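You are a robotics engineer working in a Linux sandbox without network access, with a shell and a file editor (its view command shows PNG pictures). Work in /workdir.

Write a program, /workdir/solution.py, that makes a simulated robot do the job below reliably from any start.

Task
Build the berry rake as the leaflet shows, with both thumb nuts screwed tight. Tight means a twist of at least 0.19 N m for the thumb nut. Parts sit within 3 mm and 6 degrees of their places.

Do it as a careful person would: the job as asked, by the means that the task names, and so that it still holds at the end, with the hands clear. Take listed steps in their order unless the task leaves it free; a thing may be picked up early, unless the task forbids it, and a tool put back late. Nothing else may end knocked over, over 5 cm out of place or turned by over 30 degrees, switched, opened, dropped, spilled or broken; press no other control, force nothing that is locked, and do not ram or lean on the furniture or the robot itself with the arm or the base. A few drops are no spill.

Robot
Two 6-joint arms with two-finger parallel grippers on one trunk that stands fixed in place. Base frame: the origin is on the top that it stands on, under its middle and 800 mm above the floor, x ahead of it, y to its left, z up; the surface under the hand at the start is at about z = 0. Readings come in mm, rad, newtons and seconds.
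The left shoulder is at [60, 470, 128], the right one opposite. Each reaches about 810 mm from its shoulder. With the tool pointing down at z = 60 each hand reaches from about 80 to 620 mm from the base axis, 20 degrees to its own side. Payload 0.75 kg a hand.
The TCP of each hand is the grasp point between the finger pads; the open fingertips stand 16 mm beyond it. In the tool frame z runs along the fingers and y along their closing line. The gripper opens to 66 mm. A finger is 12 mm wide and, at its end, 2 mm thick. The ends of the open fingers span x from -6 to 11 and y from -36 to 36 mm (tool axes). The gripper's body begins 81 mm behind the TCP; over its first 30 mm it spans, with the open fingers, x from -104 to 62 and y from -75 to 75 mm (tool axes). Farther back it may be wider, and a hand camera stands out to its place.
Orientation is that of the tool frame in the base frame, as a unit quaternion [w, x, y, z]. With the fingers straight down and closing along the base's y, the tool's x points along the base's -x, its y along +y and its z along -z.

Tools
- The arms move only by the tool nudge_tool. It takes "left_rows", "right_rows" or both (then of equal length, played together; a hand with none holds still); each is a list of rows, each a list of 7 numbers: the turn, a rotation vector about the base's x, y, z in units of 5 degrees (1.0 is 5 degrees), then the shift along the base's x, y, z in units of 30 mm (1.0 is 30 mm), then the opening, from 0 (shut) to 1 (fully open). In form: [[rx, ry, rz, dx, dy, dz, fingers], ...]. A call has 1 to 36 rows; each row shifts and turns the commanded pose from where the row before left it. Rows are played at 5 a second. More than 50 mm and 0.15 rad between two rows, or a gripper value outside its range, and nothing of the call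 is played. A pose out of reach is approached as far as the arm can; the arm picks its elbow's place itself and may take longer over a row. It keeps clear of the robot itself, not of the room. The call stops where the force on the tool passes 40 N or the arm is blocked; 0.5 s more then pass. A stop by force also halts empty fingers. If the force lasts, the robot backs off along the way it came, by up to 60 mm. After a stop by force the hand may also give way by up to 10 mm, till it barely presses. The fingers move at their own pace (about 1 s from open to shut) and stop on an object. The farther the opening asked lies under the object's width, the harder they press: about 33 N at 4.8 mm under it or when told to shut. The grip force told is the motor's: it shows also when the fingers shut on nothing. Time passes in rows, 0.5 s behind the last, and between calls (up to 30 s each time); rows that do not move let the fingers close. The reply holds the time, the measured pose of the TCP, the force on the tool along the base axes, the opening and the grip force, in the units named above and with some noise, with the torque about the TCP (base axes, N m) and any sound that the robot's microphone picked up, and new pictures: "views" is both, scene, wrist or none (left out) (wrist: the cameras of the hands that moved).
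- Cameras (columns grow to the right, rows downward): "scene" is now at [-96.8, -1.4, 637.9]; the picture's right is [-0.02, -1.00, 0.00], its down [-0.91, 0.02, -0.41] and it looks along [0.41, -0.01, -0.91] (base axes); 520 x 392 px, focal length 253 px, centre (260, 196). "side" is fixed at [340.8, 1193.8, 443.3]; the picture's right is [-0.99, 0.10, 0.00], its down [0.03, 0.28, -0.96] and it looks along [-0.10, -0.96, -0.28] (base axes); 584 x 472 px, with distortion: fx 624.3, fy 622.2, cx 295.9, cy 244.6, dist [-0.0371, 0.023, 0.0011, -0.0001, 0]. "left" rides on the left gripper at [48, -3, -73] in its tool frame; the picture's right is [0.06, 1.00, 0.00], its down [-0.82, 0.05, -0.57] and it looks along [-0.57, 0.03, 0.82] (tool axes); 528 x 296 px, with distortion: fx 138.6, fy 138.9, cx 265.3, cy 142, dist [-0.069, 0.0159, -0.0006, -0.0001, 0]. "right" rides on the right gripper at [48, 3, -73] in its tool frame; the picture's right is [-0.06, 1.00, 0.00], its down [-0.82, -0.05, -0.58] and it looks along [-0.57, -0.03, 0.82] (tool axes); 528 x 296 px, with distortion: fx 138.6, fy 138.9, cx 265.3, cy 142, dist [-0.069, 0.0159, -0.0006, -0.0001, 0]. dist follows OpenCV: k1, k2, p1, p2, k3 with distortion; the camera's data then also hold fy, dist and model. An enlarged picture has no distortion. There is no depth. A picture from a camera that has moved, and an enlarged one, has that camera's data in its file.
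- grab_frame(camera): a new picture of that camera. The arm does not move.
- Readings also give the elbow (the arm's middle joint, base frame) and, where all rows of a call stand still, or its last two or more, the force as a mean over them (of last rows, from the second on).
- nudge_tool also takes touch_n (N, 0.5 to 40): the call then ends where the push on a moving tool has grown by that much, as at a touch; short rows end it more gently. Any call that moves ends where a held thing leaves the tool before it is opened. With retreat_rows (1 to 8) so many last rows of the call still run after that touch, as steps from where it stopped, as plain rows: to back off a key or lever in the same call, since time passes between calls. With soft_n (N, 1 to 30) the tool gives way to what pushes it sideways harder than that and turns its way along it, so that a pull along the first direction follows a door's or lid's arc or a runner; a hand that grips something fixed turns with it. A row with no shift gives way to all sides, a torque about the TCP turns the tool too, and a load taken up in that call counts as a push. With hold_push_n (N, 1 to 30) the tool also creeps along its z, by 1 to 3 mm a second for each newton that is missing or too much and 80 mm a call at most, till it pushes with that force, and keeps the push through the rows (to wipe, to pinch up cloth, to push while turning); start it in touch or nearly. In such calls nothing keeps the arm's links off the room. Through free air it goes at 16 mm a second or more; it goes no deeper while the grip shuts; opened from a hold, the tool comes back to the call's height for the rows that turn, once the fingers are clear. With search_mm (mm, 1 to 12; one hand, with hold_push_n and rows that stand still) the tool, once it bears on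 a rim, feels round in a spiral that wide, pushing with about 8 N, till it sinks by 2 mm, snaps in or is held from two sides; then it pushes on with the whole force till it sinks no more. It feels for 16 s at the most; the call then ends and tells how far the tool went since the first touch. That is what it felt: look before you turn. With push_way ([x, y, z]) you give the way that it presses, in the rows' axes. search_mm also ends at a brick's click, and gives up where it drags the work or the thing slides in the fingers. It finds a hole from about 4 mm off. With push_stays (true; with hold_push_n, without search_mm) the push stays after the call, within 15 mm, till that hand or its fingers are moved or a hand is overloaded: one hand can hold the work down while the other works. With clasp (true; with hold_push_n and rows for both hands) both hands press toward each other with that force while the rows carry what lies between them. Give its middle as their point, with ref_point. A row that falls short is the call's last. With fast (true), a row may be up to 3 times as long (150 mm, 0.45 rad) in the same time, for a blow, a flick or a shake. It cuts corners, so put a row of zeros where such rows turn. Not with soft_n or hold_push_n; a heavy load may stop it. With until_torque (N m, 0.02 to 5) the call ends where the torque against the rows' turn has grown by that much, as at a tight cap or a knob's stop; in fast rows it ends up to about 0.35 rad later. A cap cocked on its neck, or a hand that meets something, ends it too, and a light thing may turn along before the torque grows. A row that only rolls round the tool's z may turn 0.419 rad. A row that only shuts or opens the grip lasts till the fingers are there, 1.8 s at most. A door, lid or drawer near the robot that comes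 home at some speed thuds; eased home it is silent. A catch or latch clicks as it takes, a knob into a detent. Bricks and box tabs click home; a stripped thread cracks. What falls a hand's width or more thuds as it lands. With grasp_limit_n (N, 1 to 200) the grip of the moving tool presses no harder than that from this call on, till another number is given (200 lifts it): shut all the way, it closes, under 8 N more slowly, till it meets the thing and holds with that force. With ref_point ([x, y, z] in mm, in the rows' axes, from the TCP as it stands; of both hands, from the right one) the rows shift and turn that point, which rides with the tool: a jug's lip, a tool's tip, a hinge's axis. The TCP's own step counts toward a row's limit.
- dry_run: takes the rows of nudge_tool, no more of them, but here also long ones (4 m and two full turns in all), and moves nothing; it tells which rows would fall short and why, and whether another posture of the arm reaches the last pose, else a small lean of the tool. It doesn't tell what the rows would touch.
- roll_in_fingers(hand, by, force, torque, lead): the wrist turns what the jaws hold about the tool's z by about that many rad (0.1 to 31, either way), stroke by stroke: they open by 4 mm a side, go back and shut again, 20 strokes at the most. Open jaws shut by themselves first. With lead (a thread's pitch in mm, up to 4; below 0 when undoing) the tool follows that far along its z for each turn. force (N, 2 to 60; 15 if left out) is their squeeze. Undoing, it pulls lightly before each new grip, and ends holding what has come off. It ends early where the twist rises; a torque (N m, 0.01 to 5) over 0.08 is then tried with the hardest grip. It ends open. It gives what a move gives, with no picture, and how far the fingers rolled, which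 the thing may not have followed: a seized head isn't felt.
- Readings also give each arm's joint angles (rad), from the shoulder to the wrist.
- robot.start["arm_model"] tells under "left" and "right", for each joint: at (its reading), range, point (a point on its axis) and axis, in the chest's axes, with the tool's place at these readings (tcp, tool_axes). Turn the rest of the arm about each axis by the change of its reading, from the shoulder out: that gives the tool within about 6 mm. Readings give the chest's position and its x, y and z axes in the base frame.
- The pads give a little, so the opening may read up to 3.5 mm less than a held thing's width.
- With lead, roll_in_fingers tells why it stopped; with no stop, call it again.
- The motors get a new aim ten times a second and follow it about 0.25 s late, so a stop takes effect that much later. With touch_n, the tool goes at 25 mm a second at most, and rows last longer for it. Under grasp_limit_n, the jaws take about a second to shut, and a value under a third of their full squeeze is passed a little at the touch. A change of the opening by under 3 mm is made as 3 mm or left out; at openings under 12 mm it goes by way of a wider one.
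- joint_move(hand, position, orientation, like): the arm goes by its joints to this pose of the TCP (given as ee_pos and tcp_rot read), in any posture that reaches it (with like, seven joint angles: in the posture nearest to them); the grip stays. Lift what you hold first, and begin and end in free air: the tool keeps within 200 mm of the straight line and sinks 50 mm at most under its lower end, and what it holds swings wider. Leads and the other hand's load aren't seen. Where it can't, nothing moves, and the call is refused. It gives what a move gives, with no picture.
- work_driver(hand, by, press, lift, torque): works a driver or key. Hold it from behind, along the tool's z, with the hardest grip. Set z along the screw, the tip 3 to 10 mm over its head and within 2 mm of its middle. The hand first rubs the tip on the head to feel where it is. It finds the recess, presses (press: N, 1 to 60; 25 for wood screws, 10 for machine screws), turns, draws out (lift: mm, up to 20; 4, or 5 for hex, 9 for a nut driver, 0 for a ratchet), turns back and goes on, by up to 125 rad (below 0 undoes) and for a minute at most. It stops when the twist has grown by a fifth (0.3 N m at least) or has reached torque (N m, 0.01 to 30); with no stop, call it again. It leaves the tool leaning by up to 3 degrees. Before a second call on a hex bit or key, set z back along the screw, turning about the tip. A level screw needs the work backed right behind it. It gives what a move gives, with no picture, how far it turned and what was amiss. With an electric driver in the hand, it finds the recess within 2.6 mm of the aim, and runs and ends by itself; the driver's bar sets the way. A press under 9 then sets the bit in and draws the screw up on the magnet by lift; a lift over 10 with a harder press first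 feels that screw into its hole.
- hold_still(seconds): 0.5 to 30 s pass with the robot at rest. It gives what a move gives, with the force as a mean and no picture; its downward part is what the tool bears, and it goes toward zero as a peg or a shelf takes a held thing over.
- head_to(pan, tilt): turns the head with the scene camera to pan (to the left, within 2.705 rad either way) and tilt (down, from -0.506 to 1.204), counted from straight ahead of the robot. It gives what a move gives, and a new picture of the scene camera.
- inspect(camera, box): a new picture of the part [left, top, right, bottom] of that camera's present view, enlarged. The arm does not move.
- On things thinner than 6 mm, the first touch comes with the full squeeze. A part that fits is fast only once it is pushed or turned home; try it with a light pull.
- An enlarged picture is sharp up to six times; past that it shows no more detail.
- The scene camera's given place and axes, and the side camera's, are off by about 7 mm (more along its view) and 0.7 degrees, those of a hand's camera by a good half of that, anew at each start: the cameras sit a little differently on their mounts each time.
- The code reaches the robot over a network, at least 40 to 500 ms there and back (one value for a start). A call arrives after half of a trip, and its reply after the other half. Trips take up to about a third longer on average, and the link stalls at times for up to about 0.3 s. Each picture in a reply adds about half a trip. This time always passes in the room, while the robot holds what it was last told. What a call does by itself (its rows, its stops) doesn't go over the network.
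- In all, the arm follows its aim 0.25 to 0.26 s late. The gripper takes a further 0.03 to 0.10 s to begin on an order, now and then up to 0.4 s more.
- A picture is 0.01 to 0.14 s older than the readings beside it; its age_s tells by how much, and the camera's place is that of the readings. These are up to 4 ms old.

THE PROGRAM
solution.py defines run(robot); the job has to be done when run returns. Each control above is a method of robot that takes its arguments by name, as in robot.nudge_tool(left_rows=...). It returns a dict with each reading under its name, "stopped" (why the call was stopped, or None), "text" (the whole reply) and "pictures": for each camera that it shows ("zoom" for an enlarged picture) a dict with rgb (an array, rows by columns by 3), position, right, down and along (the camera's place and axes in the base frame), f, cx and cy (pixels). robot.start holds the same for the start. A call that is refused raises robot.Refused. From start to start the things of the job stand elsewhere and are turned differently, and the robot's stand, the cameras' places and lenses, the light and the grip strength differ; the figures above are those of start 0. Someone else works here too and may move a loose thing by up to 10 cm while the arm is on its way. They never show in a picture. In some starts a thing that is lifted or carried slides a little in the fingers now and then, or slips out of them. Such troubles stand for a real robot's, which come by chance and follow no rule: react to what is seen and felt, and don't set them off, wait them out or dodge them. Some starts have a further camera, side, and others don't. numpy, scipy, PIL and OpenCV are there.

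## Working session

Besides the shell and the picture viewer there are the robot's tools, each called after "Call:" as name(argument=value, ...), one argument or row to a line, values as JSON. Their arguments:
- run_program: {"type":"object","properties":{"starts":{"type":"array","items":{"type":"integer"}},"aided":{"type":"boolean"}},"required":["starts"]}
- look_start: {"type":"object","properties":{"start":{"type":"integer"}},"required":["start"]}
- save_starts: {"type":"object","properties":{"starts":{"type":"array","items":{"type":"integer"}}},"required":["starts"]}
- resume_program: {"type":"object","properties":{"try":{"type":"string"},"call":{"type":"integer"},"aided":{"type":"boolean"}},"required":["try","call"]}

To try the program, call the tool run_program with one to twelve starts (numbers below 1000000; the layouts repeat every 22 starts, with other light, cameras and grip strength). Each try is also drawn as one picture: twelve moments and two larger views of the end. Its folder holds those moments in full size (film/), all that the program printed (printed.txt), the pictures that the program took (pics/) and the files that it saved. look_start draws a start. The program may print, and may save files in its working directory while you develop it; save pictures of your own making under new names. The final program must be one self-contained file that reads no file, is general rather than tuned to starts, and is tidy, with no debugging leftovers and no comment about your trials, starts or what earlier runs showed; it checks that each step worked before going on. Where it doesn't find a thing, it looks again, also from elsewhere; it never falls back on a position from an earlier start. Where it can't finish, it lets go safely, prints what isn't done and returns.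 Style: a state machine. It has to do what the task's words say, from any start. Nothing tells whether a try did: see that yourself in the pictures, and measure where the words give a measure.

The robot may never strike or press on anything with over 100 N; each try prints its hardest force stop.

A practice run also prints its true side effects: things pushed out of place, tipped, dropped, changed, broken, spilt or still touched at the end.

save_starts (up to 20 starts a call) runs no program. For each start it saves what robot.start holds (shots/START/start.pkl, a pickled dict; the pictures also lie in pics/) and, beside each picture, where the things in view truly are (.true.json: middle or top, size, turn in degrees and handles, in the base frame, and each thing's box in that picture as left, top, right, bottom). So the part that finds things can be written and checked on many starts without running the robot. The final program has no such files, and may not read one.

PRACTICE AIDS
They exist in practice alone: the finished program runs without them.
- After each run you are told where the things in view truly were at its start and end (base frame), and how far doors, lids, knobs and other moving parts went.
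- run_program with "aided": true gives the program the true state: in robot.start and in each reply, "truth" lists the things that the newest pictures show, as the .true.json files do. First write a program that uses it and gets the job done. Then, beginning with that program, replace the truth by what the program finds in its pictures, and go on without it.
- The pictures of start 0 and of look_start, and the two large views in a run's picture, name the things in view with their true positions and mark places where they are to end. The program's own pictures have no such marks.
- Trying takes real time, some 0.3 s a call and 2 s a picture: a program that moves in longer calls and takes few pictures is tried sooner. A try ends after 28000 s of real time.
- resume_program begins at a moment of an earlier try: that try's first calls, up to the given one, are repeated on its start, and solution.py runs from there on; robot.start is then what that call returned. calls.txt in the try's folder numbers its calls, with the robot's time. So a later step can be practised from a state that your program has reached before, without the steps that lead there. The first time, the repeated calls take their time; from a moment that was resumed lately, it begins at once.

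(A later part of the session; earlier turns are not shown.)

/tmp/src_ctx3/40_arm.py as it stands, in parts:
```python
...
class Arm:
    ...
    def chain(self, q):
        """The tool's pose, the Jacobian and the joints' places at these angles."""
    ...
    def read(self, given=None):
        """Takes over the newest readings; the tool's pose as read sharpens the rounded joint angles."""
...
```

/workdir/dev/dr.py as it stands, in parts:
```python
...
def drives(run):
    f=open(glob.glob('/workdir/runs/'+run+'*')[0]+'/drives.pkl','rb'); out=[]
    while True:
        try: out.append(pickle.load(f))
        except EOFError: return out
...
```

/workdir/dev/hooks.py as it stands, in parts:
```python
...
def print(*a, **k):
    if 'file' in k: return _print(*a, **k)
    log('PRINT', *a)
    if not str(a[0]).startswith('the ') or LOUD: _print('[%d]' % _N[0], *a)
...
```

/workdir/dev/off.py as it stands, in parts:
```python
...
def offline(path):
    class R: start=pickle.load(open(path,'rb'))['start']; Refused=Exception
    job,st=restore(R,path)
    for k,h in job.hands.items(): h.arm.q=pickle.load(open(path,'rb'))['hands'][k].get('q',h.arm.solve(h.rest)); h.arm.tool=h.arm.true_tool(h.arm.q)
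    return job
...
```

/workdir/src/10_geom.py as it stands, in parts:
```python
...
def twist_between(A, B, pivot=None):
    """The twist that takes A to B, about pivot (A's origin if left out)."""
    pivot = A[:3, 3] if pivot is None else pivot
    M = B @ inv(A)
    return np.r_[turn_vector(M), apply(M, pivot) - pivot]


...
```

```bash
cd /workdir && cat src/80_job.py dev/hooks.py dev/off.py dev/dr.py tools/sm.sh tools/lg.sh build.sh
```

```text
# ---------------------------------------------------------------- the job

Step = namedtuple('Step', 'name parts seat')
SIDES, NUTS = ('near side', 'far side'), ('first nut', 'second nut')
STEPS = (Step('comb', ('comb',), COMB_SEAT),
         Step('right side', SIDES, SIDE_SEATS['right']), Step('left side', SIDES, SIDE_SEATS['left']),
         Step('gate', ('gate',), GATE_SEAT), Step('top board', ('top',), TOP_SEAT), Step('handle', ('handle',), HANDLE_SEAT),
         Step('right nut', NUTS, NUT_SEATS['right']), Step('left nut', NUTS, NUT_SEATS['left']))


class State(Enum):
    SURVEY = auto()
    CALIBRATE = auto()
    CHOOSE = auto()
    LOCATE = auto()
    SCOUT = auto()
    PLAN = auto()
    PICK = auto()
    SET_DOWN = auto()
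    FIT = auto()
    VERIFY = auto()
    SCREW = auto()
    RETIGHTEN = auto()
    RECOVER = auto()
    REGRIP = auto()
    GIVE_UP = auto()
    FINISH = auto()
    END = auto()


class Job:
    """The state machine; each state is the method of its name and returns the next state."""
    PATIENCE = 8
    # Places to look down from, in the board's frame: x, y and the tool's yaw.
    LOOKOUTS = {'right': ((-110, -20, 0), (30, -130, 90), (30, 130, -90), (-110, -260, 0), (40, -260, 0), (110, 0, 180)),
                'left': ((-110, 180, 0), (40, 200, 0), (-110, 400, 0), (40, 400, 0))}

    def __init__(self, robot):
        self.link, self.world = Link(robot), World()
        self.head = Head(self.link, self.world)
        self.hands = {name: Hand(Arm(self.link, name), self.world) for name in ('right', 'left')}
        self.number = self.transfer = None
        self.setbacks, self.failed, self.scouted = 0, [], False

    def run(self, state=State.SURVEY):
        while state is not State.END:
            try:
                state = getattr(self, state.name.lower())()
            except (Setback, self.link.robot.Refused) as trouble:
                print('%s: %s' % (state.name.lower(), trouble))
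                self.setbacks += 1
                if state in (State.PICK, State.SET_DOWN, State.FIT, State.VERIFY):
                    self.failed.append(self.transfer)
                state = State.RECOVER if self.setbacks <= self.PATIENCE else State.GIVE_UP

    # ---- what is known

    @property
    def step(self):
        return STEPS[self.number]

    @property
    def hand(self):
        return self.hands[self.transfer.arm.name]

    def planner(self):
        return Planner(self.world, [hand.arm for hand in self.hands.values()], self.failed)

    def fitted(self, step):
        """The part that sits at this step's seat, if any."""
        for name in step.parts:
            part = self.world.parts[name]
            if part.seat is not None and np.allclose(part.seat[:3, 3], step.seat[:3, 3], atol=1):
                return part
        return None

    def done(self, step):
        part = self.fitted(step)
        return part is not None and (part.tight or part.shape is not NUT)

    def candidates(self):
        """The parts that may serve for the present step."""
        taken = [self.fitted(step) for step in STEPS[:self.number]]
        return [self.world.parts[name] for name in self.step.parts if self.world.parts[name] not in taken]

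    def park(self, but=None):
        for hand in self.hands.values():
            if hand is not but:
                hand.park()

    def hand_at(self, nut):
        """Brings the nearest hand that reaches a nut on its stud over it."""
        able = [hand for hand in self.hands.values() if hand.nut_grip(nut.seat, THREAD_LENGTH) is not None]
        if not able:
            raise Setback('no hand reaches the %s' % nut.name)
        hand = min(able, key=lambda hand: np.linalg.norm(hand.arm.tool[:3, 3] - nut.middle()))
        self.park(but=hand)
        hand.go_over_nut(nut)
        return hand

    # ---- the states

    def survey(self):
        self.park()
        self.head.find_board()
        for name in ('comb',) + NUTS:
            self.world.parts[name].T = self.head.search(self.world.parts[name])
        return State.CALIBRATE

    def calibrate(self):
        for hand in reversed(self.hands.values()):
            if not hand.calibrated:
                hand.calibrate()
                hand.park()
        return State.CHOOSE

    def choose(self):
        number = next((n for n, step in enumerate(STEPS) if not self.done(step)), len(STEPS))
        if number != self.number:
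            self.number, self.setbacks, self.failed = number, 0, []
        if number == len(STEPS):
            return State.RETIGHTEN
        return State.LOCATE if self.fitted(self.step) is None else State.SCREW

    def locate(self):
        """Makes sure of where the parts for this step lie, and of the loose ones that could be in their way."""
        self.park()
        self.scouted = False
        wanted = self.candidates()
        loose = [self.world.parts[name] for name in NUTS if self.number < 3]
        missing = []
        for part in wanted + loose:
            if part.seat is None and (part.T is None or self.head.confirm(part, part.T, spread(2, 2, 2, 2)) is None):
                part.T = None
                missing.append(part)
        for part in missing:
            part.T = self.head.search(part)
        return State.SCOUT if all(part.T is None for part in wanted) or self.setbacks in (3, 5, 7) else State.PLAN

    def scout(self):
        """Looks for the parts with a hand's camera: where the head saw them, and then all over the board."""
        self.scouted = True
        for part in self.candidates():
            if part.seat is None:
                part.T = next((T for T in self.sightings(part) if T is not None), part.T)
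        if all(part.T is None for part in self.candidates()):
            raise Setback('no %s is to be seen' % self.step.name)
        return State.PLAN

    def sightings(self, part):
        """What each hand in turn sees of the part."""
        rounds = [(self.hands[name], [(*apply(self.world.board, (x, y, 0))[:2], yaw) for x, y, yaw in places])
                  for name, places in self.LOOKOUTS.items()]
        if part.T is not None:
            x, y, _ = part.middle()
            hand = self.hands['left' if y > 0 else 'right']
            rounds.insert(0, (hand, [(x, y, yaw * -hand.arm.side) for yaw in (0, 90, -60)]))
        for hand, places in rounds:
            self.park(but=hand)
            yield hand.scout(part, places)

    def plan(self):
        world, planner = self.world, self.planner()
        wanted = [part for part in self.candidates() if part.T is not None]
        blocking = [part for part in world.parts.values() if self.number < 3
                    and part.loose() and part.shape is NUT and world.in_the_way(part, part.T)]
        self.transfer = blocking and planner.aside(blocking[0]) or planner.step(wanted, self.step.seat)
        if self.transfer is not None:
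            return State.PICK
        if self.scouted:
            raise Setback('no grip serves for the %s' % self.step.name)
        return State.SCOUT

    def pick(self):
        self.park(but=self.hand)
        if not self.hand.approach(self.transfer):
            return State.PLAN
        self.hand.pick(self.transfer)
        return State.SET_DOWN if self.transfer.seat is None else State.FIT

    def set_down(self):
        self.hand.set_down(self.transfer.goal)
        return State.CHOOSE

    def fit(self):
        (self.hand.slot_in if self.transfer.part.shape is SIDE else self.hand.fit_on)(self.transfer.seat)
        self.hand.let_go()
        return State.VERIFY

    def verify(self):
        part, seat = self.transfer.part, self.transfer.seat
        off = self.hand.check_seated(part, shifted(seat, z=part.kind.proud))
        distance, turn = np.linalg.norm(off[3:]), np.degrees(np.linalg.norm(off[:3]))
        print('the %s sits %.1f mm and %.1f degrees off its place' % (part.name, distance, turn))
        if distance > 2.5 or turn > (8 if part.shape is NUT else 4):
            raise Setback('the %s is not home' % part.name)
        part.seat = seat
        return State.CHOOSE

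    def screw(self):
        nut = self.fitted(self.step)
        hand = self.hand_at(nut)
        hand.run_down(nut)
        hand.tighten(nut, 2)
        hand.let_go()
        off = hand.check_seated(nut, nut.seat)
        print('the %s is tight, %.1f mm over its place' % (self.step.name, off[5]))
        if off[5] > 1.5:
            raise Setback('the %s has stuck short of the handle' % self.step.name)
        nut.tight = True
        return State.CHOOSE

    def retighten(self):
        """Tries the first nut again, now that the second one presses on the handle too."""
        nut = self.fitted(STEPS[-2])
        hand = self.hand_at(nut)
        hand.tighten(nut, 1)
        hand.let_go()
        return State.FINISH

    def recover(self):
        """Gets the hands clear, finds the rake again and goes on with what is still held."""
        if self.number is None:
            return State.SURVEY
        for hand in self.hands.values():
            if not hand.parked():
                hand.draw_back()
        self.park()
        self.head.find_rake()
        if self.transfer is None or self.hand.arm.held is None:
            return State.CHOOSE
        self.hand.sight_held()
        if sum(plan is self.transfer for plan in self.failed) % 2 == 0 or not self.hand.can_set(self.transfer.goal, 20):
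            return State.REGRIP
        return State.SET_DOWN if self.transfer.seat is None else State.FIT

    def regrip(self):
        """Puts down a part that lies badly in the fingers; one that can't stand by itself is set right on the board."""
        hand = self.hand
        stands = hand.arm.held.shape not in (SIDE, GATE)
        place = self.planner().way_down(hand.arm, hand.present_pinch() if stands else hand.pinch)
        if place is None:
            raise Setback('no place serves to put the %s down' % hand.arm.held.name)
        if stands:
            hand.set_down(place)
            return State.CHOOSE
        hand.square_up(place)
        return State.FIT

    def give_up(self):
        """Lays down what is held and gets the hands clear, as far as that can be done."""
        for hand in self.hands.values():
            for action in (hand.draw_back, lambda: self.lay_down(hand), hand.park):
                try:
                    if hand.calibrated and (hand.arm.held is not None or not hand.parked()):
                        action()
                except (Setback, self.link.robot.Refused) as trouble:
                    print('give_up: %s' % trouble)
        print('not done: ' + (', '.join(step.name for step in STEPS if not self.done(step)) or 'the last check'))
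        return State.END

    def lay_down(self, hand):
        if hand.arm.held is not None:
            place = self.planner().way_down(hand.arm, hand.present_pinch())
            if place is not None:
                hand.travel(hand.above(place @ inv(hand.arm.in_hand), 25, 12))
            hand.sink(hand.lowest(hand.arm.tool) + BOARD_TOP, 4.0)
            hand.ease()
            hand.let_go()

    def finish(self):
        self.park()
        print('the rake is built and both nuts are tight')
        return State.END


def run(robot):
    Job(robot).run()


# ======== DEV HOOKS
import pickle, sys, time, os
from PIL import Image
_LAST = [0]; _LOG = open('log.txt', 'w'); _N = [0, 0]; _JOB = [None]; _TRUTH = {}
def log(*a):
    j = _JOB[0]
    print('[%d %.0f]' % (_N[0], j.link.readings['clock'] if j else 0), *a, file=_LOG, flush=True)
np.set_printoptions(suppress=True, linewidth=200, precision=2)
def tw(t): return np.r_[np.degrees(t[:3]), t[3:]].round(2)
_print = print
def print(*a, **k):
    if 'file' in k: return _print(*a, **k)
    log('PRINT', *a)
    if not str(a[0]).startswith('the ') or LOUD: _print('[%d]' % _N[0], *a)
LOUD = False
_call = Link.call
def call(self, tool, **k):
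    _N[0] += 1
    r = _call(self, tool, **k)
    t = r.get('truth')
    if t:
        _TRUTH['now'] = t if isinstance(t, list) else t['things']
    if r.get('stopped'): log('STOPPED', tool, r['stopped'])
    if tool not in ('nudge_tool', 'inspect', 'head_to', 'grab_frame') or 'ound' in r['text']: log('TEXT', tool, {a: b for a, b in k.items() if 'rows' not in a}, ' / '.join(l for l in r['text'].split('\n') if not l.startswith(('left_', 'right_', 'chest', 'head', 'clock')))[:400])
    return r
Link.call = call
def _overlay(view, group, T, occ, name):
    im = (255 * (view.rgb / 255) ** 0.7).astype(np.uint8); s = 1.5
    im = cv2.resize(im, None, fx=s, fy=s, interpolation=cv2.INTER_CUBIC)
    o = Outline(view, group, T, occ, 900)
    for u, v in o.at(T)[1] if len(o.P) else ():
        cv2.circle(im, (int(((u + .5) * s - .5) * 16), int(((v + .5) * s - .5) * 16)), 12, (0, 255, 0), -1, cv2.LINE_AA, 4)
    Image.fromarray(im).save(name, quality=88)
_search = Fitter.search
def _fsearch(self, *a, **k):
    f = _search(self, *a, **k); who = sys._getframe(1).f_code.co_name
    if who == 'fitted':
        who = sys._getframe(2).f_code.co_name
        if a[0] in (200, 150):
            if f.match > _LAST[0] + 0.02: log('  wide', who, '%.2f' % f.match, tw(twist_between(self.guess, f.T, self.pivot)))
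            return f
    _LAST[0] = f.match; _N[1] += 1
    name = 'f%03d_%s.jpg' % (_N[1], who)
    log('  fit', name, 'match %.2f n %d' % (f.match, f.count), tw(twist_between(self.guess, f.T, self.pivot)))
    _overlay(self.views[0], self.group, f.T, self.occluders, name)
    return f
Fitter.search = _fsearch
_identify = identify
def identify(view, part, point, world, fingers=()):
    f = _identify(view, part, point, world, fingers); _N[1] += 1; name = 'f%03d_identify.jpg' % _N[1]
    if f.T is not None:
        log('  identify', name, part.name, 'match %.2f n %d' % (f.match, f.count), apply(f.T, part.shape.middle), 'yaw %.0f tilt %.0f' % (yaw_of(f.T), tilt_of(f.T)))
        _overlay(view, [(part.shape, np.eye(4))], f.T, [], name)
    return f
_settle = Arm.settle
def settle(self, goal, within, points=((TIP_X, 0, TIP_Z),), *a, **k):
    n = _N[0]; r = _settle(self, goal, within, points, *a, **k)
    if not r or _N[0] - n > 3 or min(within) < 0.8: log('  settle', r, _N[0] - n, (apply(self.tool, points) - apply(goal, points)).round(1).tolist())
    return r
_drive = Arm.drive; _DR = open('drives.pkl', 'wb')
def drive(self, path, chosen=None, *a, **k):
    q0, aim0, s0 = self.q, self.aim, self.slack; r = _drive(self, path, chosen, *a, **k)
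    pickle.dump(dict(arm=self.name, n=_N[0], who=sys._getframe(2).f_code.co_name, q0=q0, q1=self.q, want=path[-1], rows=len(path), chosen=chosen, s0=s0, aim0=aim0, aim1=self.aim, play=self._play(), F=self.force), _DR); _DR.flush()
    return r
Arm.drive = drive
Arm.settle = settle
_move = Arm.move
def move(self, goal, *a, **k):
    before = self.tool; r = _move(self, goal, *a, **k)
    if sys._getframe(1).f_code.co_name in ('sink', 'slot_in'):
        log('    ', sys._getframe(1).f_code.co_name, '%.1f>%.1f' % (before[2, 3] - goal[2, 3], before[2, 3] - self.tool[2, 3]), tw(twist_between(goal, self.tool))[3:5].round(1), 'F', self.force.round(0))
    return r
Arm.move = move
_grip = Arm.grip
def grip(self, o, **k):
    r = _grip(self, o, **k)
    if sys._getframe(1).f_code.co_name == 'stroke': return r
    log('  grip %.1f -> %.1f force %.0f' % (o, r, self.link.readings[self.name + '_gripper_force'])); return r
Arm.grip = grip
_roll = Arm.roll
def roll(self, angle, *a, **k):
    q = self.q[5]; r = _roll(self, angle, *a, **k)
    if k.get('until_torque', 0) > 0.15 or r: log('  roll %.0f went %.0f' % (angle, np.degrees(self.q[5] - q)), k, 'M', self.link.readings[self.name + '_moment'][2], 'F', self.force, 'open', self.opening, 'z %.1f' % self.tool[2, 3], bool(r))
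    return r
Arm.roll = roll
def _nuts():
    t = _TRUTH.get('now', []); b = [x for x in t if x['name'] == 'rake body']
    return b and [int(wrap(x['yaw'] - b[0]['yaw'])) for x in sorted(t, key=lambda x: x['centre'][1]) if x['name'] == 'thumb nut' and x['centre'][2] > 90]
_cs = Hand.check_seated
def check_seated(self, part, seat):
    r = _cs(self, part, seat)
    if sys._getframe(1).f_code.co_name != 'close_in': log('  off', part.name, tw(np.kron(np.eye(2), self.world.body[:3, :3].T) @ r), _nuts())
    return r
Hand.check_seated = check_seated
_sh = Hand.sight_held
def sight_held(self, *a, **k):
    before = self.arm.in_hand; _sh(self, *a, **k); t = tw(twist_between(before, self.arm.in_hand, np.array([TIP_X, 0, TIP_Z - 4])))
    if np.abs(t[:3]).max() > 4 or np.abs(t[3:]).max() > 2.5: log('PRINT slid', self.arm.held.name, t.round(0))
Hand.sight_held = sight_held
_ci = Hand.close_in
def close_in(self, nut):
    T = self.arm.tool; h = _ci(self, nut); log('  nut in tool', apply(inv(T), nut.middle()).round(1), 'h %.1f' % h, _nuts()); return h
Hand.close_in = close_in
_mb = World.move_body
def move_body(self, T):
    _mb(self, T); log('  body', T[:3, 3].round(1), 'yaw %.1f tilt %.1f' % (yaw_of(T), tilt_of(T)))
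World.move_body = move_body
def _dump(job, name):
    w = job.world
    d = dict(n=_N[0], state=name, number=job.number, board=w.board, body=w.body, corr=job.head.correction, whole=job.head.whole,
             parts={k: (p.T, p.seat, p.tight) for k, p in w.parts.items()}, start={k: v for k, v in job.link.robot.start.items() if k != 'truth'}, hands={})
    d['whole'] = None if d['whole'] is None else dict(vars(d['whole']))
    d['start']['pictures'] = {k: v for k, v in d['start']['pictures'].items() if k in ('left', 'right')}
    for k, h in job.hands.items():
        a = h.arm
        d['hands'][k] = dict(error=a.error, covariance=a.covariance, slack=a.slack, order=a.order, aim=a.aim, in_hand=a.in_hand, held=a.held and a.held.name, pinch=h.pinch and tuple(h.pinch), q=a.q)
    t = job.transfer
    d['transfer'] = t and (t.cost, t.part.name, t.arm.name, tuple(t.pinch), t.start, t.goal, t.seat)
    pickle.dump(d, open('state_%d.pkl' % _N[0], 'wb'))
def restore(robot, path):
    d = pickle.load(open(path, 'rb')); now = robot.start
    class R:
        start = d['start']; Refused = robot.Refused
        def __getattr__(s, n): return getattr(robot, n)
    job = Job(R()); _JOB[0] = job; w = job.world; _N[0] = d['n']
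    job.link.readings = now if 'left_ee_pos' in now else job.link.call('hold_still', seconds=0.5)
    job.number, w.board, w.body, job.head.correction = d['number'], d['board'], d['body'], d['corr']
    job.head.whole = View.__new__(View); vars(job.head.whole).update(d['whole'])
    for k, v in d['parts'].items(): w.parts[k].T, w.parts[k].seat, w.parts[k].tight = v
    for k, v in d['hands'].items():
        h = job.hands[k]; a = h.arm
        a.error, a.covariance, a.slack, a.order, a.aim, a.in_hand = (v[x] for x in ('error', 'covariance', 'slack', 'order', 'aim', 'in_hand'))
        h.calibrated = True; a.held = v['held'] and w.parts[v['held']]; h.pinch = v['pinch'] and Pinch(*v['pinch']); a.read()
    t = d['transfer']
    job.transfer = t and Transfer(t[0], w.parts[t[1]], job.hands[t[2]].arm, Pinch(*t[3]), *t[4:])
    return job, State[d['state'].upper()]
for _s in State:
    if _s is not State.END:
        def _wrap(name, f):
            def g(self):
                _JOB[0] = self
                t = self.transfer
                log('==', name.upper(), '' if name not in ('pick',) else '%s %s cost %.1f lean %.0f yaw %.0f ->' % (t.part.name, t.arm.name, t.cost, np.degrees(np.arccos(-t.pinch.tool[2, 2])), yaw_of(t.start @ t.pinch.tool @ pose(ry=180))) + str(t.goal[:3, 3]))
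                if name in ('locate', 'pick', 'fit', 'screw', 'recover', 'set_down', 'verify', 'finish', 'retighten', 'regrip'): _dump(self, name)
                return f(self)
            return g
        setattr(Job, _s.name.lower(), _wrap(_s.name.lower(), getattr(Job, _s.name.lower())))
import glob,os,pickle,time
for f in sorted(glob.glob('/workdir/src/*.py')): exec(open(f).read())
os.makedirs('/tmp/off',exist_ok=True); os.chdir('/tmp/off')
exec(open('/workdir/dev/hooks.py').read())
print=_print
def offline(path):
    class R: start=pickle.load(open(path,'rb'))['start']; Refused=Exception
    job,st=restore(R,path)
    for k,h in job.hands.items(): h.arm.q=pickle.load(open(path,'rb'))['hands'][k].get('q',h.arm.solve(h.rest)); h.arm.tool=h.arm.true_tool(h.arm.q)
    return job
import json
exec(open('/workdir/dev/dv.py').read().split('\n',3)[3])
def zooms(run):
    d=glob.glob('/workdir/runs/'+run)[0]
    calls=[l.split() for l in open(d+'/calls.txt')]
    ins=[int(c[0]) for c in calls if c[3]=='inspect']
    zs=sorted(glob.glob(d+'/pics/*_zoom.png'),key=lambda f:int(f.split('/')[-1].split('_')[0]))
    return dict(zip(ins,zs))
def handview(arm,path):
    p=load(path); T=camera_pose(p)@inv(arm.given_mount)
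    q=arm.solve(T); q=arm.q if q is None else q
    for _ in range(10):
        C,J,_=arm.chain(q); q=q+np.linalg.lstsq(J,twist_between(C,T),rcond=None)[0]
    arm.q=q; arm.tool=arm.true_tool(q)
    return View(p,arm.tool@arm.mount())
import sys
exec(open('/workdir/dev/off.py').read())
def drives(run):
    f=open(glob.glob('/workdir/runs/'+run+'*')[0]+'/drives.pkl','rb'); out=[]
    while True:
        try: out.append(pickle.load(f))
        except EOFError: return out
if __name__=='__main__':
    run,st,a,b=sys.argv[1],sys.argv[2],int(sys.argv[3]),int(sys.argv[4])
    job=offline(glob.glob('/workdir/runs/'+run+'*')[0]+'/state_%s.pkl'%st)
    for d in drives(run):
        if a<=d['n']<=b:
            arm=job.hands[d['arm']].arm
            t0,t1,w=(arm.true_tool(d[k])[:3,3] for k in ('q0','q1','want'))
            lag=(arm.chain(d['q1'])[0]-d['aim1'])[:3,3]
            print(d['n'],d['who'][:8],'from',t0.round(1),'want',(w-t0).round(1),'went',(t1-t0).round(1),'lag',lag.round(1),'F',d['F'].round(0))
#!/bin/bash
# sm.sh run : one summary per start
for d in /workdir/runs/$1*; do echo "## $(basename $d) $(tail -1 $d/calls.txt | cut -d' ' -f1-3) $(grep -o 'force [1-9][0-9]' $d/log.txt | head -1)"
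grep "== PICK\|PRINT\|== FINISH" $d/log.txt | sed 's/^\[\([0-9]*\) [0-9]*\] /\1 /; s/== PICK \(.*\) \(right\|left\) cost \([0-9.]*\) lean \([0-9]*\).*/\1:\2\/\3\/\4/; s/^[0-9]* PRINT the .* sits \(.*\) mm and \(.*\) degrees.*/(\1,\2)/; s/PRINT the \(.*\) nut is tight, \(.*\) mm.*/TIGHT\2/; s/PRINT /!!/; s/:right/:R/; s/:left/:L/; s/\/0.0\/0$//; s/first //; s/second //' | tr '\n' ' '; echo; done
#!/bin/bash
# lg.sh run [from-pattern] : compact log
sed -n "/${2:-.}/,\$p" /workdir/runs/$1*/log.txt | grep -v "confirm\|CHOOSE\|LOCATE\|== PLAN" | sed 's/match /m/; s/\.jpg//; s/  */ /g; s/\[ /[/g; s/^\[\([0-9]*\) [0-9]*\]/\1/; s/ fit f/ f/; s/sight_//' | cut -c1-${W:-130}
#!/bin/bash
# usage: build.sh [extra dev files]
cd /workdir; cat src/*.py "$@" > solution.py; python3 -c "import ast;ast.parse(open('solution.py').read())"
```

```bash
cd /workdir && ls runs | tail -14 && cat > /tmp/b.py <<'EOF'
exec(open('/workdir/dev/dr.py').read().split("if __name__")[0])
import collections
rows=collections.defaultdict(list)
for d in sorted(glob.glob('/workdir/runs/024*')):
    run=os.path.basename(d)
    st=sorted(glob.glob(d+'/state_*.pkl'))[0]
    job=offline(st); D=drives(run)
    prev=None
    for a,b in zip(D,D[1:]):
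        if a['arm']!=b['arm'] or not np.allclose(a['aim1'],b['aim0']): continue
        arm=job.hands[a['arm']].arm
        def bias(q,aim,s,play):
            T,J,_=arm.chain(q); return np.linalg.lstsq(J,twist_between(T,aim),rcond=None)[0]-s*play
        b0=bias(a['q0'],a['aim0'],a['s0'],a['play']); b1=bias(a['q1'],a['aim1'],b['s0'],a['play'])
        rows[a['who']].append(np.r_[(b1-b0)/a['play'],b1/a['play']])
for k,v in rows.items():
    v=np.array(v); print(k,len(v),'d90',np.percentile(np.abs(v[:,:6]),90,axis=0).round(1),'d99',np.percentile(np.abs(v[:,:6]),99,axis=0).round(1),'mean',v[:,6:].mean(0).round(1),'sd',v[:,6:].std(0).round(1))
EOF
python3 /tmp/b.py
```

```text
022_start21
023_start21
024_start44
024_start45
024_start46
024_start47
024_start49
024_start50
024_start51
024_start53
024_start55
024_start56
024_start57
024_start61
move 2327 d90 [0.6 0.7 1.5 2.4 3.  1.3] d99 [1.4 1.5 4.6 4.4 6.3 2.5] mean [ 0.2 -1.   1.5  0.4 -7.4  0.4] sd [0.9 1.1 2.8 3.8 4.8 2.2]
go_and_look 343 d90 [1.6 2.  4.4 4.7 5.9 2.5] d99 [ 5.7 10.2 19.8 13.9 23.3  6.9] mean [-0.1 -1.3  2.8 -0.2 -9.5  0.6] sd [1.3 1.5 5.2 3.3 6.6 2.2]
park 322 d90 [5.4 4.2 3.7 7.4 4.9 4.4] d99 [10.2  9.3  7.6 18.7 11.2  8.2] mean [-0.9 -2.   2.1  1.9 -7.2 -0.4] sd [3.  1.3 2.3 4.  4.  3.2]
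approach 195 d90 [4.  2.3 5.5 5.1 5.6 4.1] d99 [ 7.8  4.5  7.4 13.5 13.8  7.1] mean [ 0.  -0.8  1.2  1.4 -7.8  0. ] sd [0.8 1.2 2.3 3.6 4.5 2.1]
settle 1225 d90 [0.3 0.4 1.3 2.5 3.2 1.3] d99 [1.2 0.9 3.1 4.6 5.3 2.4] mean [ 0.1 -1.2  1.3  0.7 -7.3  0.1] sd [0.9 1.1 2.9 4.5 4.8 2.3]
set_down 35 d90 [1.2 1.8 3.  2.7 3.3 2.3] d99 [ 2.1  2.4  8.5 13.4 14.6  6.4] mean [ 0.1 -1.   1.2 -0.4 -9.2  1.2] sd [0.8 1.  2.8 3.4 5.1 4.3]
hover 312 d90 [1.1 2.5 7.7 3.6 8.3 2.2] d99 [ 2.6  5.6 18.2 13.1 19.9  7.5] mean [ 0.2 -1.8  3.1  0.9 -9.4  0.4] sd [0.9 1.5 5.7 3.2 6.6 2.4]
go_over_nut 51 d90 [1.8 0.8 2.8 5.8 4.3 2.2] d99 [ 7.5  4.8  7.8  9.4 19.1  6.7] mean [ 0.1 -0.9  1.6  0.8 -4.2  1.1] sd [0.8 0.9 2.1 3.1 5.  1.3]
lay_down 6 d90 [4.6 3.6 8.5 3.6 7.4 3.9] d99 [ 5.5  5.2  9.3  3.6 10.1  5.6] mean [ 0.6  0.5 -2.3 -1.  -6.7  3.7] sd [0.6 1.3 3.  2.1 6.2 8.8]
square_up 2 d90 [1.3 1.8 2.8 1.  2.2 0.3] d99 [1.5 1.9 2.8 1.1 2.3 0.4] mean [-0.7 -1.9  0.6  1.  -4.  -0.9] sd [0.  0.3 1.4 0.6 1.  0.2]
```

```bash
cd /workdir && cat > /tmp/b2.py <<'EOF'
exec(open('/workdir/dev/dr.py').read().split("if __name__")[0])
d=glob.glob('/workdir/runs/024_start47')[0]
run=os.path.basename(d)
st=sorted(glob.glob(d+'/state_*.pkl'))[0]
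job=offline(st); D=drives(run)
k=0
for a in D:
    if a['n']<130 or a['n']>185: continue
    arm=job.hands[a['arm']].arm
    def st(q,aim):
        T,J,_=arm.chain(q); return np.linalg.lstsq(J,twist_between(T,aim),rcond=None)[0]
    s0,s1=st(a['q0'],a['aim0']),st(a['q1'],a['aim1'])
    print(a['n'],a['arm'][0],a['who'][:6],'want',np.degrees(a['want']-a['q0']).round(2),'went',np.degrees(a['q1']-a['q0']).round(2),'str',np.degrees(s1).round(2))
EOF
python3 /tmp/b2.py | sed 's/  */ /g'
```

```text
130 l move want [-0. 0.17 0.29 0.03 -0.46 -0.06] went [-0.04 0.06 0.27 -0.16 -0.89 -0.02] str [ 0.13 -0.16 -0.46 0.09 -0.38 -0.16]
131 l move want [ 0.04 0.2 0.16 0.2 0.21 -0.08] went [ 0.02 0.24 0.01 0.38 0.75 -0.01] str [ 0.15 -0.23 -0.29 0.09 -0.62 -0.22]
132 l move want [ 0.02 0.13 0.41 -0.15 -0.97 -0.14] went [ 0.01 0.09 0.02 -0.1 -0.75 -0.17] str [ 0.17 -0.19 0.13 -0.13 -1.15 -0.21]
133 l move want [ 0.02 0.07 0.43 -0.04 -0.29 0.03] went [-0. 0. 0.63 -0. -0.59 -0.1 ] str [ 0.19 -0.14 -0.05 -0.17 -0.85 -0.08]
134 l move want [ 0.02 0.27 0.09 -0. -0.18 0.06] went [ 0.02 -0.03 0.53 -0.1 -0.63 -0. ] str [ 0.2 0.15 -0.47 -0.09 -0.41 0.33]
135 l move want [ 0.01 0.44 -0.24 0.12 0.11 0.01] went [ 0. 0.39 0.01 0.19 0.25 -0.03] str [ 0.2 0.19 -1.31 -0.07 -0.27 0.38]
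136 l move want [ 0. 0.31 0.09 -0.02 -0.74 -0.05] went [-0.01 0.2 -0.03 0.2 -0.54 0.01] str [ 0.22 0.29 -0.56 -0.28 -0.77 -0.17]
137 l move want [ 0.02 0.2 0.22 -0.2 -0.39 -0.09] went [ 0.05 0.17 0.17 -0.32 -0.48 -0.09] str [ 0.18 0.3 -0.48 -0.34 -0.69 -0.18]
138 l move want [-0.04 0.18 0.24 0.14 -0.25 -0.05] went [ 0.01 -0. 0.59 -0.07 -0.76 -0.07] str [ 0.13 0.48 -0.8 0.05 -0.18 -0.15]
139 l move want [-0.05 0.29 -0.22 0.23 0.29 -0.01] went [-0.02 0.26 -0.53 0.08 0.81 -0.02] str [ 0.11 0.52 -1.1 0.2 -0.41 -0.13]
140 l move want [-0.02 0.03 0.31 0.15 -0.52 0.01] went [ 0.01 0.03 -0.03 0.04 -0.35 0.04] str [ 0.08 0.51 -0.14 0.31 -0.88 -0.15]
141 l move want [-0.03 0.01 0.34 0.11 -0.17 -0.03] went [-0.09 -0.02 0.1 0.28 -0.19 -0.13] str [ 0.14 0.53 0.11 0.14 -0.87 -0.06]
145 l move want [-0. -1.8 -2.74 -0.35 4.51 0.7 ] went [ 0.02 -0.91 -2.79 -0.53 5.26 0.88] str [ 0.11 -1.76 -0.8 0.01 -0.61 0.22]
148 l park want [-0. -0.78 -1.57 -0.14 2.33 0.33] went [-0.03 -0.85 -1.69 -0.07 2.4 0.4 ] str [ 0.14 -1.58 -0.86 0.02 -0.66 0.14]
149 l park want [ -63.55 -73.62 41.3 -7.12 44.5 -151.11] went [ -63.87 -71.03 36.79 -6.12 48.8 -151.04] str [ 1.17 -1.03 0.64 -0.13 -0.92 0.85]
150 l park want [ 0.32 -2.59 4.5 -1.01 -4.3 -0.07] went [ 0.78 -2.47 3.26 -1.09 -4. -0. ] str [ 1.33 -1.19 1.93 -0.13 -1.5 0.87]
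155 l approa want [ 46.36 47.92 -7.3 0.05 -39.7 -43.09] went [ 46.59 48.16 -6.44 0.3 -40.1 -42.89] str [ 0.17 0.22 -0.4 0.13 -1.26 -0.36]
156 l approa want [-0.23 -0.24 -0.87 -0.25 0.4 -0.2 ] went [-0.36 -0. -0.85 -0.1 0.49 -0.22] str [-0.19 -1.01 -0.42 -0.03 -1.06 -0.34]
158 l move want [ 0.24 1.48 2.07 -0.51 -3.47 0.37] went [ 0. 1.11 1.75 -0.42 -3.51 0.13] str [ 0.53 0.27 0.58 -0.15 -1.39 0.36]
159 l settle want [0.19 0.35 0.35 0. 0. 0.16] went [ 0.36 0.46 0.36 -0.27 -0.07 0.42] str [ 0.37 0.17 0.57 0.15 -1.24 0.1 ]
161 l move want [-0.16 0.55 0.8 0.19 -1.41 -0.22] went [-0.12 0.52 0.8 0.23 -1.31 -0.22] str [-0.18 0.13 0.6 0.28 -1.49 -0.37]
162 l move want [-0.04 1.09 1.21 -0.04 -2.37 0.01] went [-0.01 0.81 1.42 -0.02 -2.46 0.02] str [-0.21 0.4 0.41 0.26 -1.41 -0.39]
163 l settle want [ 0. 0.14 0. -0.08 -0.19 0. ] went [ 0.01 0.28 0.02 0.01 -0.36 0. ] str [-0.11 0.27 0.26 0.03 -1.24 -0.29]
164 l settle want [ 0. 0. -0.22 -0.1 0.44 0. ] went [-0.01 0.01 0. 0.02 0.65 -0.03] str [-0.03 0.04 -0.39 -0.09 -1.17 -0.2 ]
165 l settle want [ 0. 0. -0.23 -0.09 -0.2 0. ] went [ 0.02 0.01 -0.19 -0.24 -0.38 -0.18] str [-0.02 -0.09 -0.43 0.06 -1.27 0.01]
167 l move want [-0. -2.16 -2.74 0.02 4.9 -0.05] went [-0.05 -1.8 -2.73 -0.06 4.94 -0.01] str [ 0.05 -1.09 -0.4 0.13 -1.15 -0.01]
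169 l hover want [ 0. -4.37 -14.65 0.04 19.03 -0.18] went [ 0.06 -3.83 -15.02 0. 18.68 -0.05] str [-0.02 -1.44 -0.29 0.12 -0.84 -0.08]
170 l hover want [ 16.4 24.84 -38.18 -3.79 10.39 105.02] went [ 16.84 27.28 -42.39 -5.44 14.34 104.67] str [ 0.5 -0.38 0.01 -0.3 -1.1 0.89]
171 l hover want [ -0.44 -3.13 21.42 1.65 -20.42 1.6 ] went [ -0.5 -3.39 21.91 1.71 -20.57 1.96] str [ 0.06 -0.49 0.51 -0.23 -1.4 0.65]
175 l move want [-0.07 0.84 0.51 0.58 -1.07 -0.34] went [-0.03 0.28 0.85 0.41 -1.36 0.02] str [ 0.02 0.02 0.26 -0.03 -1.14 -0.19]
176 l move want [-0.04 0.92 0.98 0.16 -1.38 -0.25] went [ 0.01 0.6 1.53 0.18 -1.83 -0.28] str [-0.03 0.3 -0.22 -0.05 -0.72 -0.16]
180 l settle want [0. 0.23 0. 0. 0. 0.1 ] went [0.02 0.32 0.04 0.11 0.11 0.05] str [ 0.07 0.19 -0.38 -0.2 -0.73 0.39]
181 l settle want [ 0. 0. -0.2 -0.24 0. 0.1 ] went [-0.02 0.29 -0.78 -0.31 0.64 0.27] str [ 0.17 -0.36 -0.21 -0.15 -1.29 0.21]
182 l settle want [ 0. 0. 0. 0.19 0. -0.24] went [-0. -0.01 0.03 0.17 -0.08 -0.28] str [ 0.2 -0.62 -0.12 0.06 -1.14 -0.2 ]
183 l move want [ 0. 0.12 0.38 -0.01 -0.49 0.04] went [-0.01 0.02 0.53 0.03 -0.83 0.01] str [ 0.21 -0.41 0.25 0.02 -0.93 -0.17]
184 l move want [ 0.01 0.22 0.2 -0.04 -0.14 0.06] went [0.03 0.08 0.12 0.11 0.29 0. ] str [ 0.19 -0.29 0.35 -0.14 -1.36 0.33]
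185 l move want [-0.03 0.17 0.18 -0.15 -0.56 0.06] went [-0. 0.2 -0.02 0.01 -0.31 0. ] str [ 0.17 -0.33 0.58 -0.3 -1.61 0.39]
```

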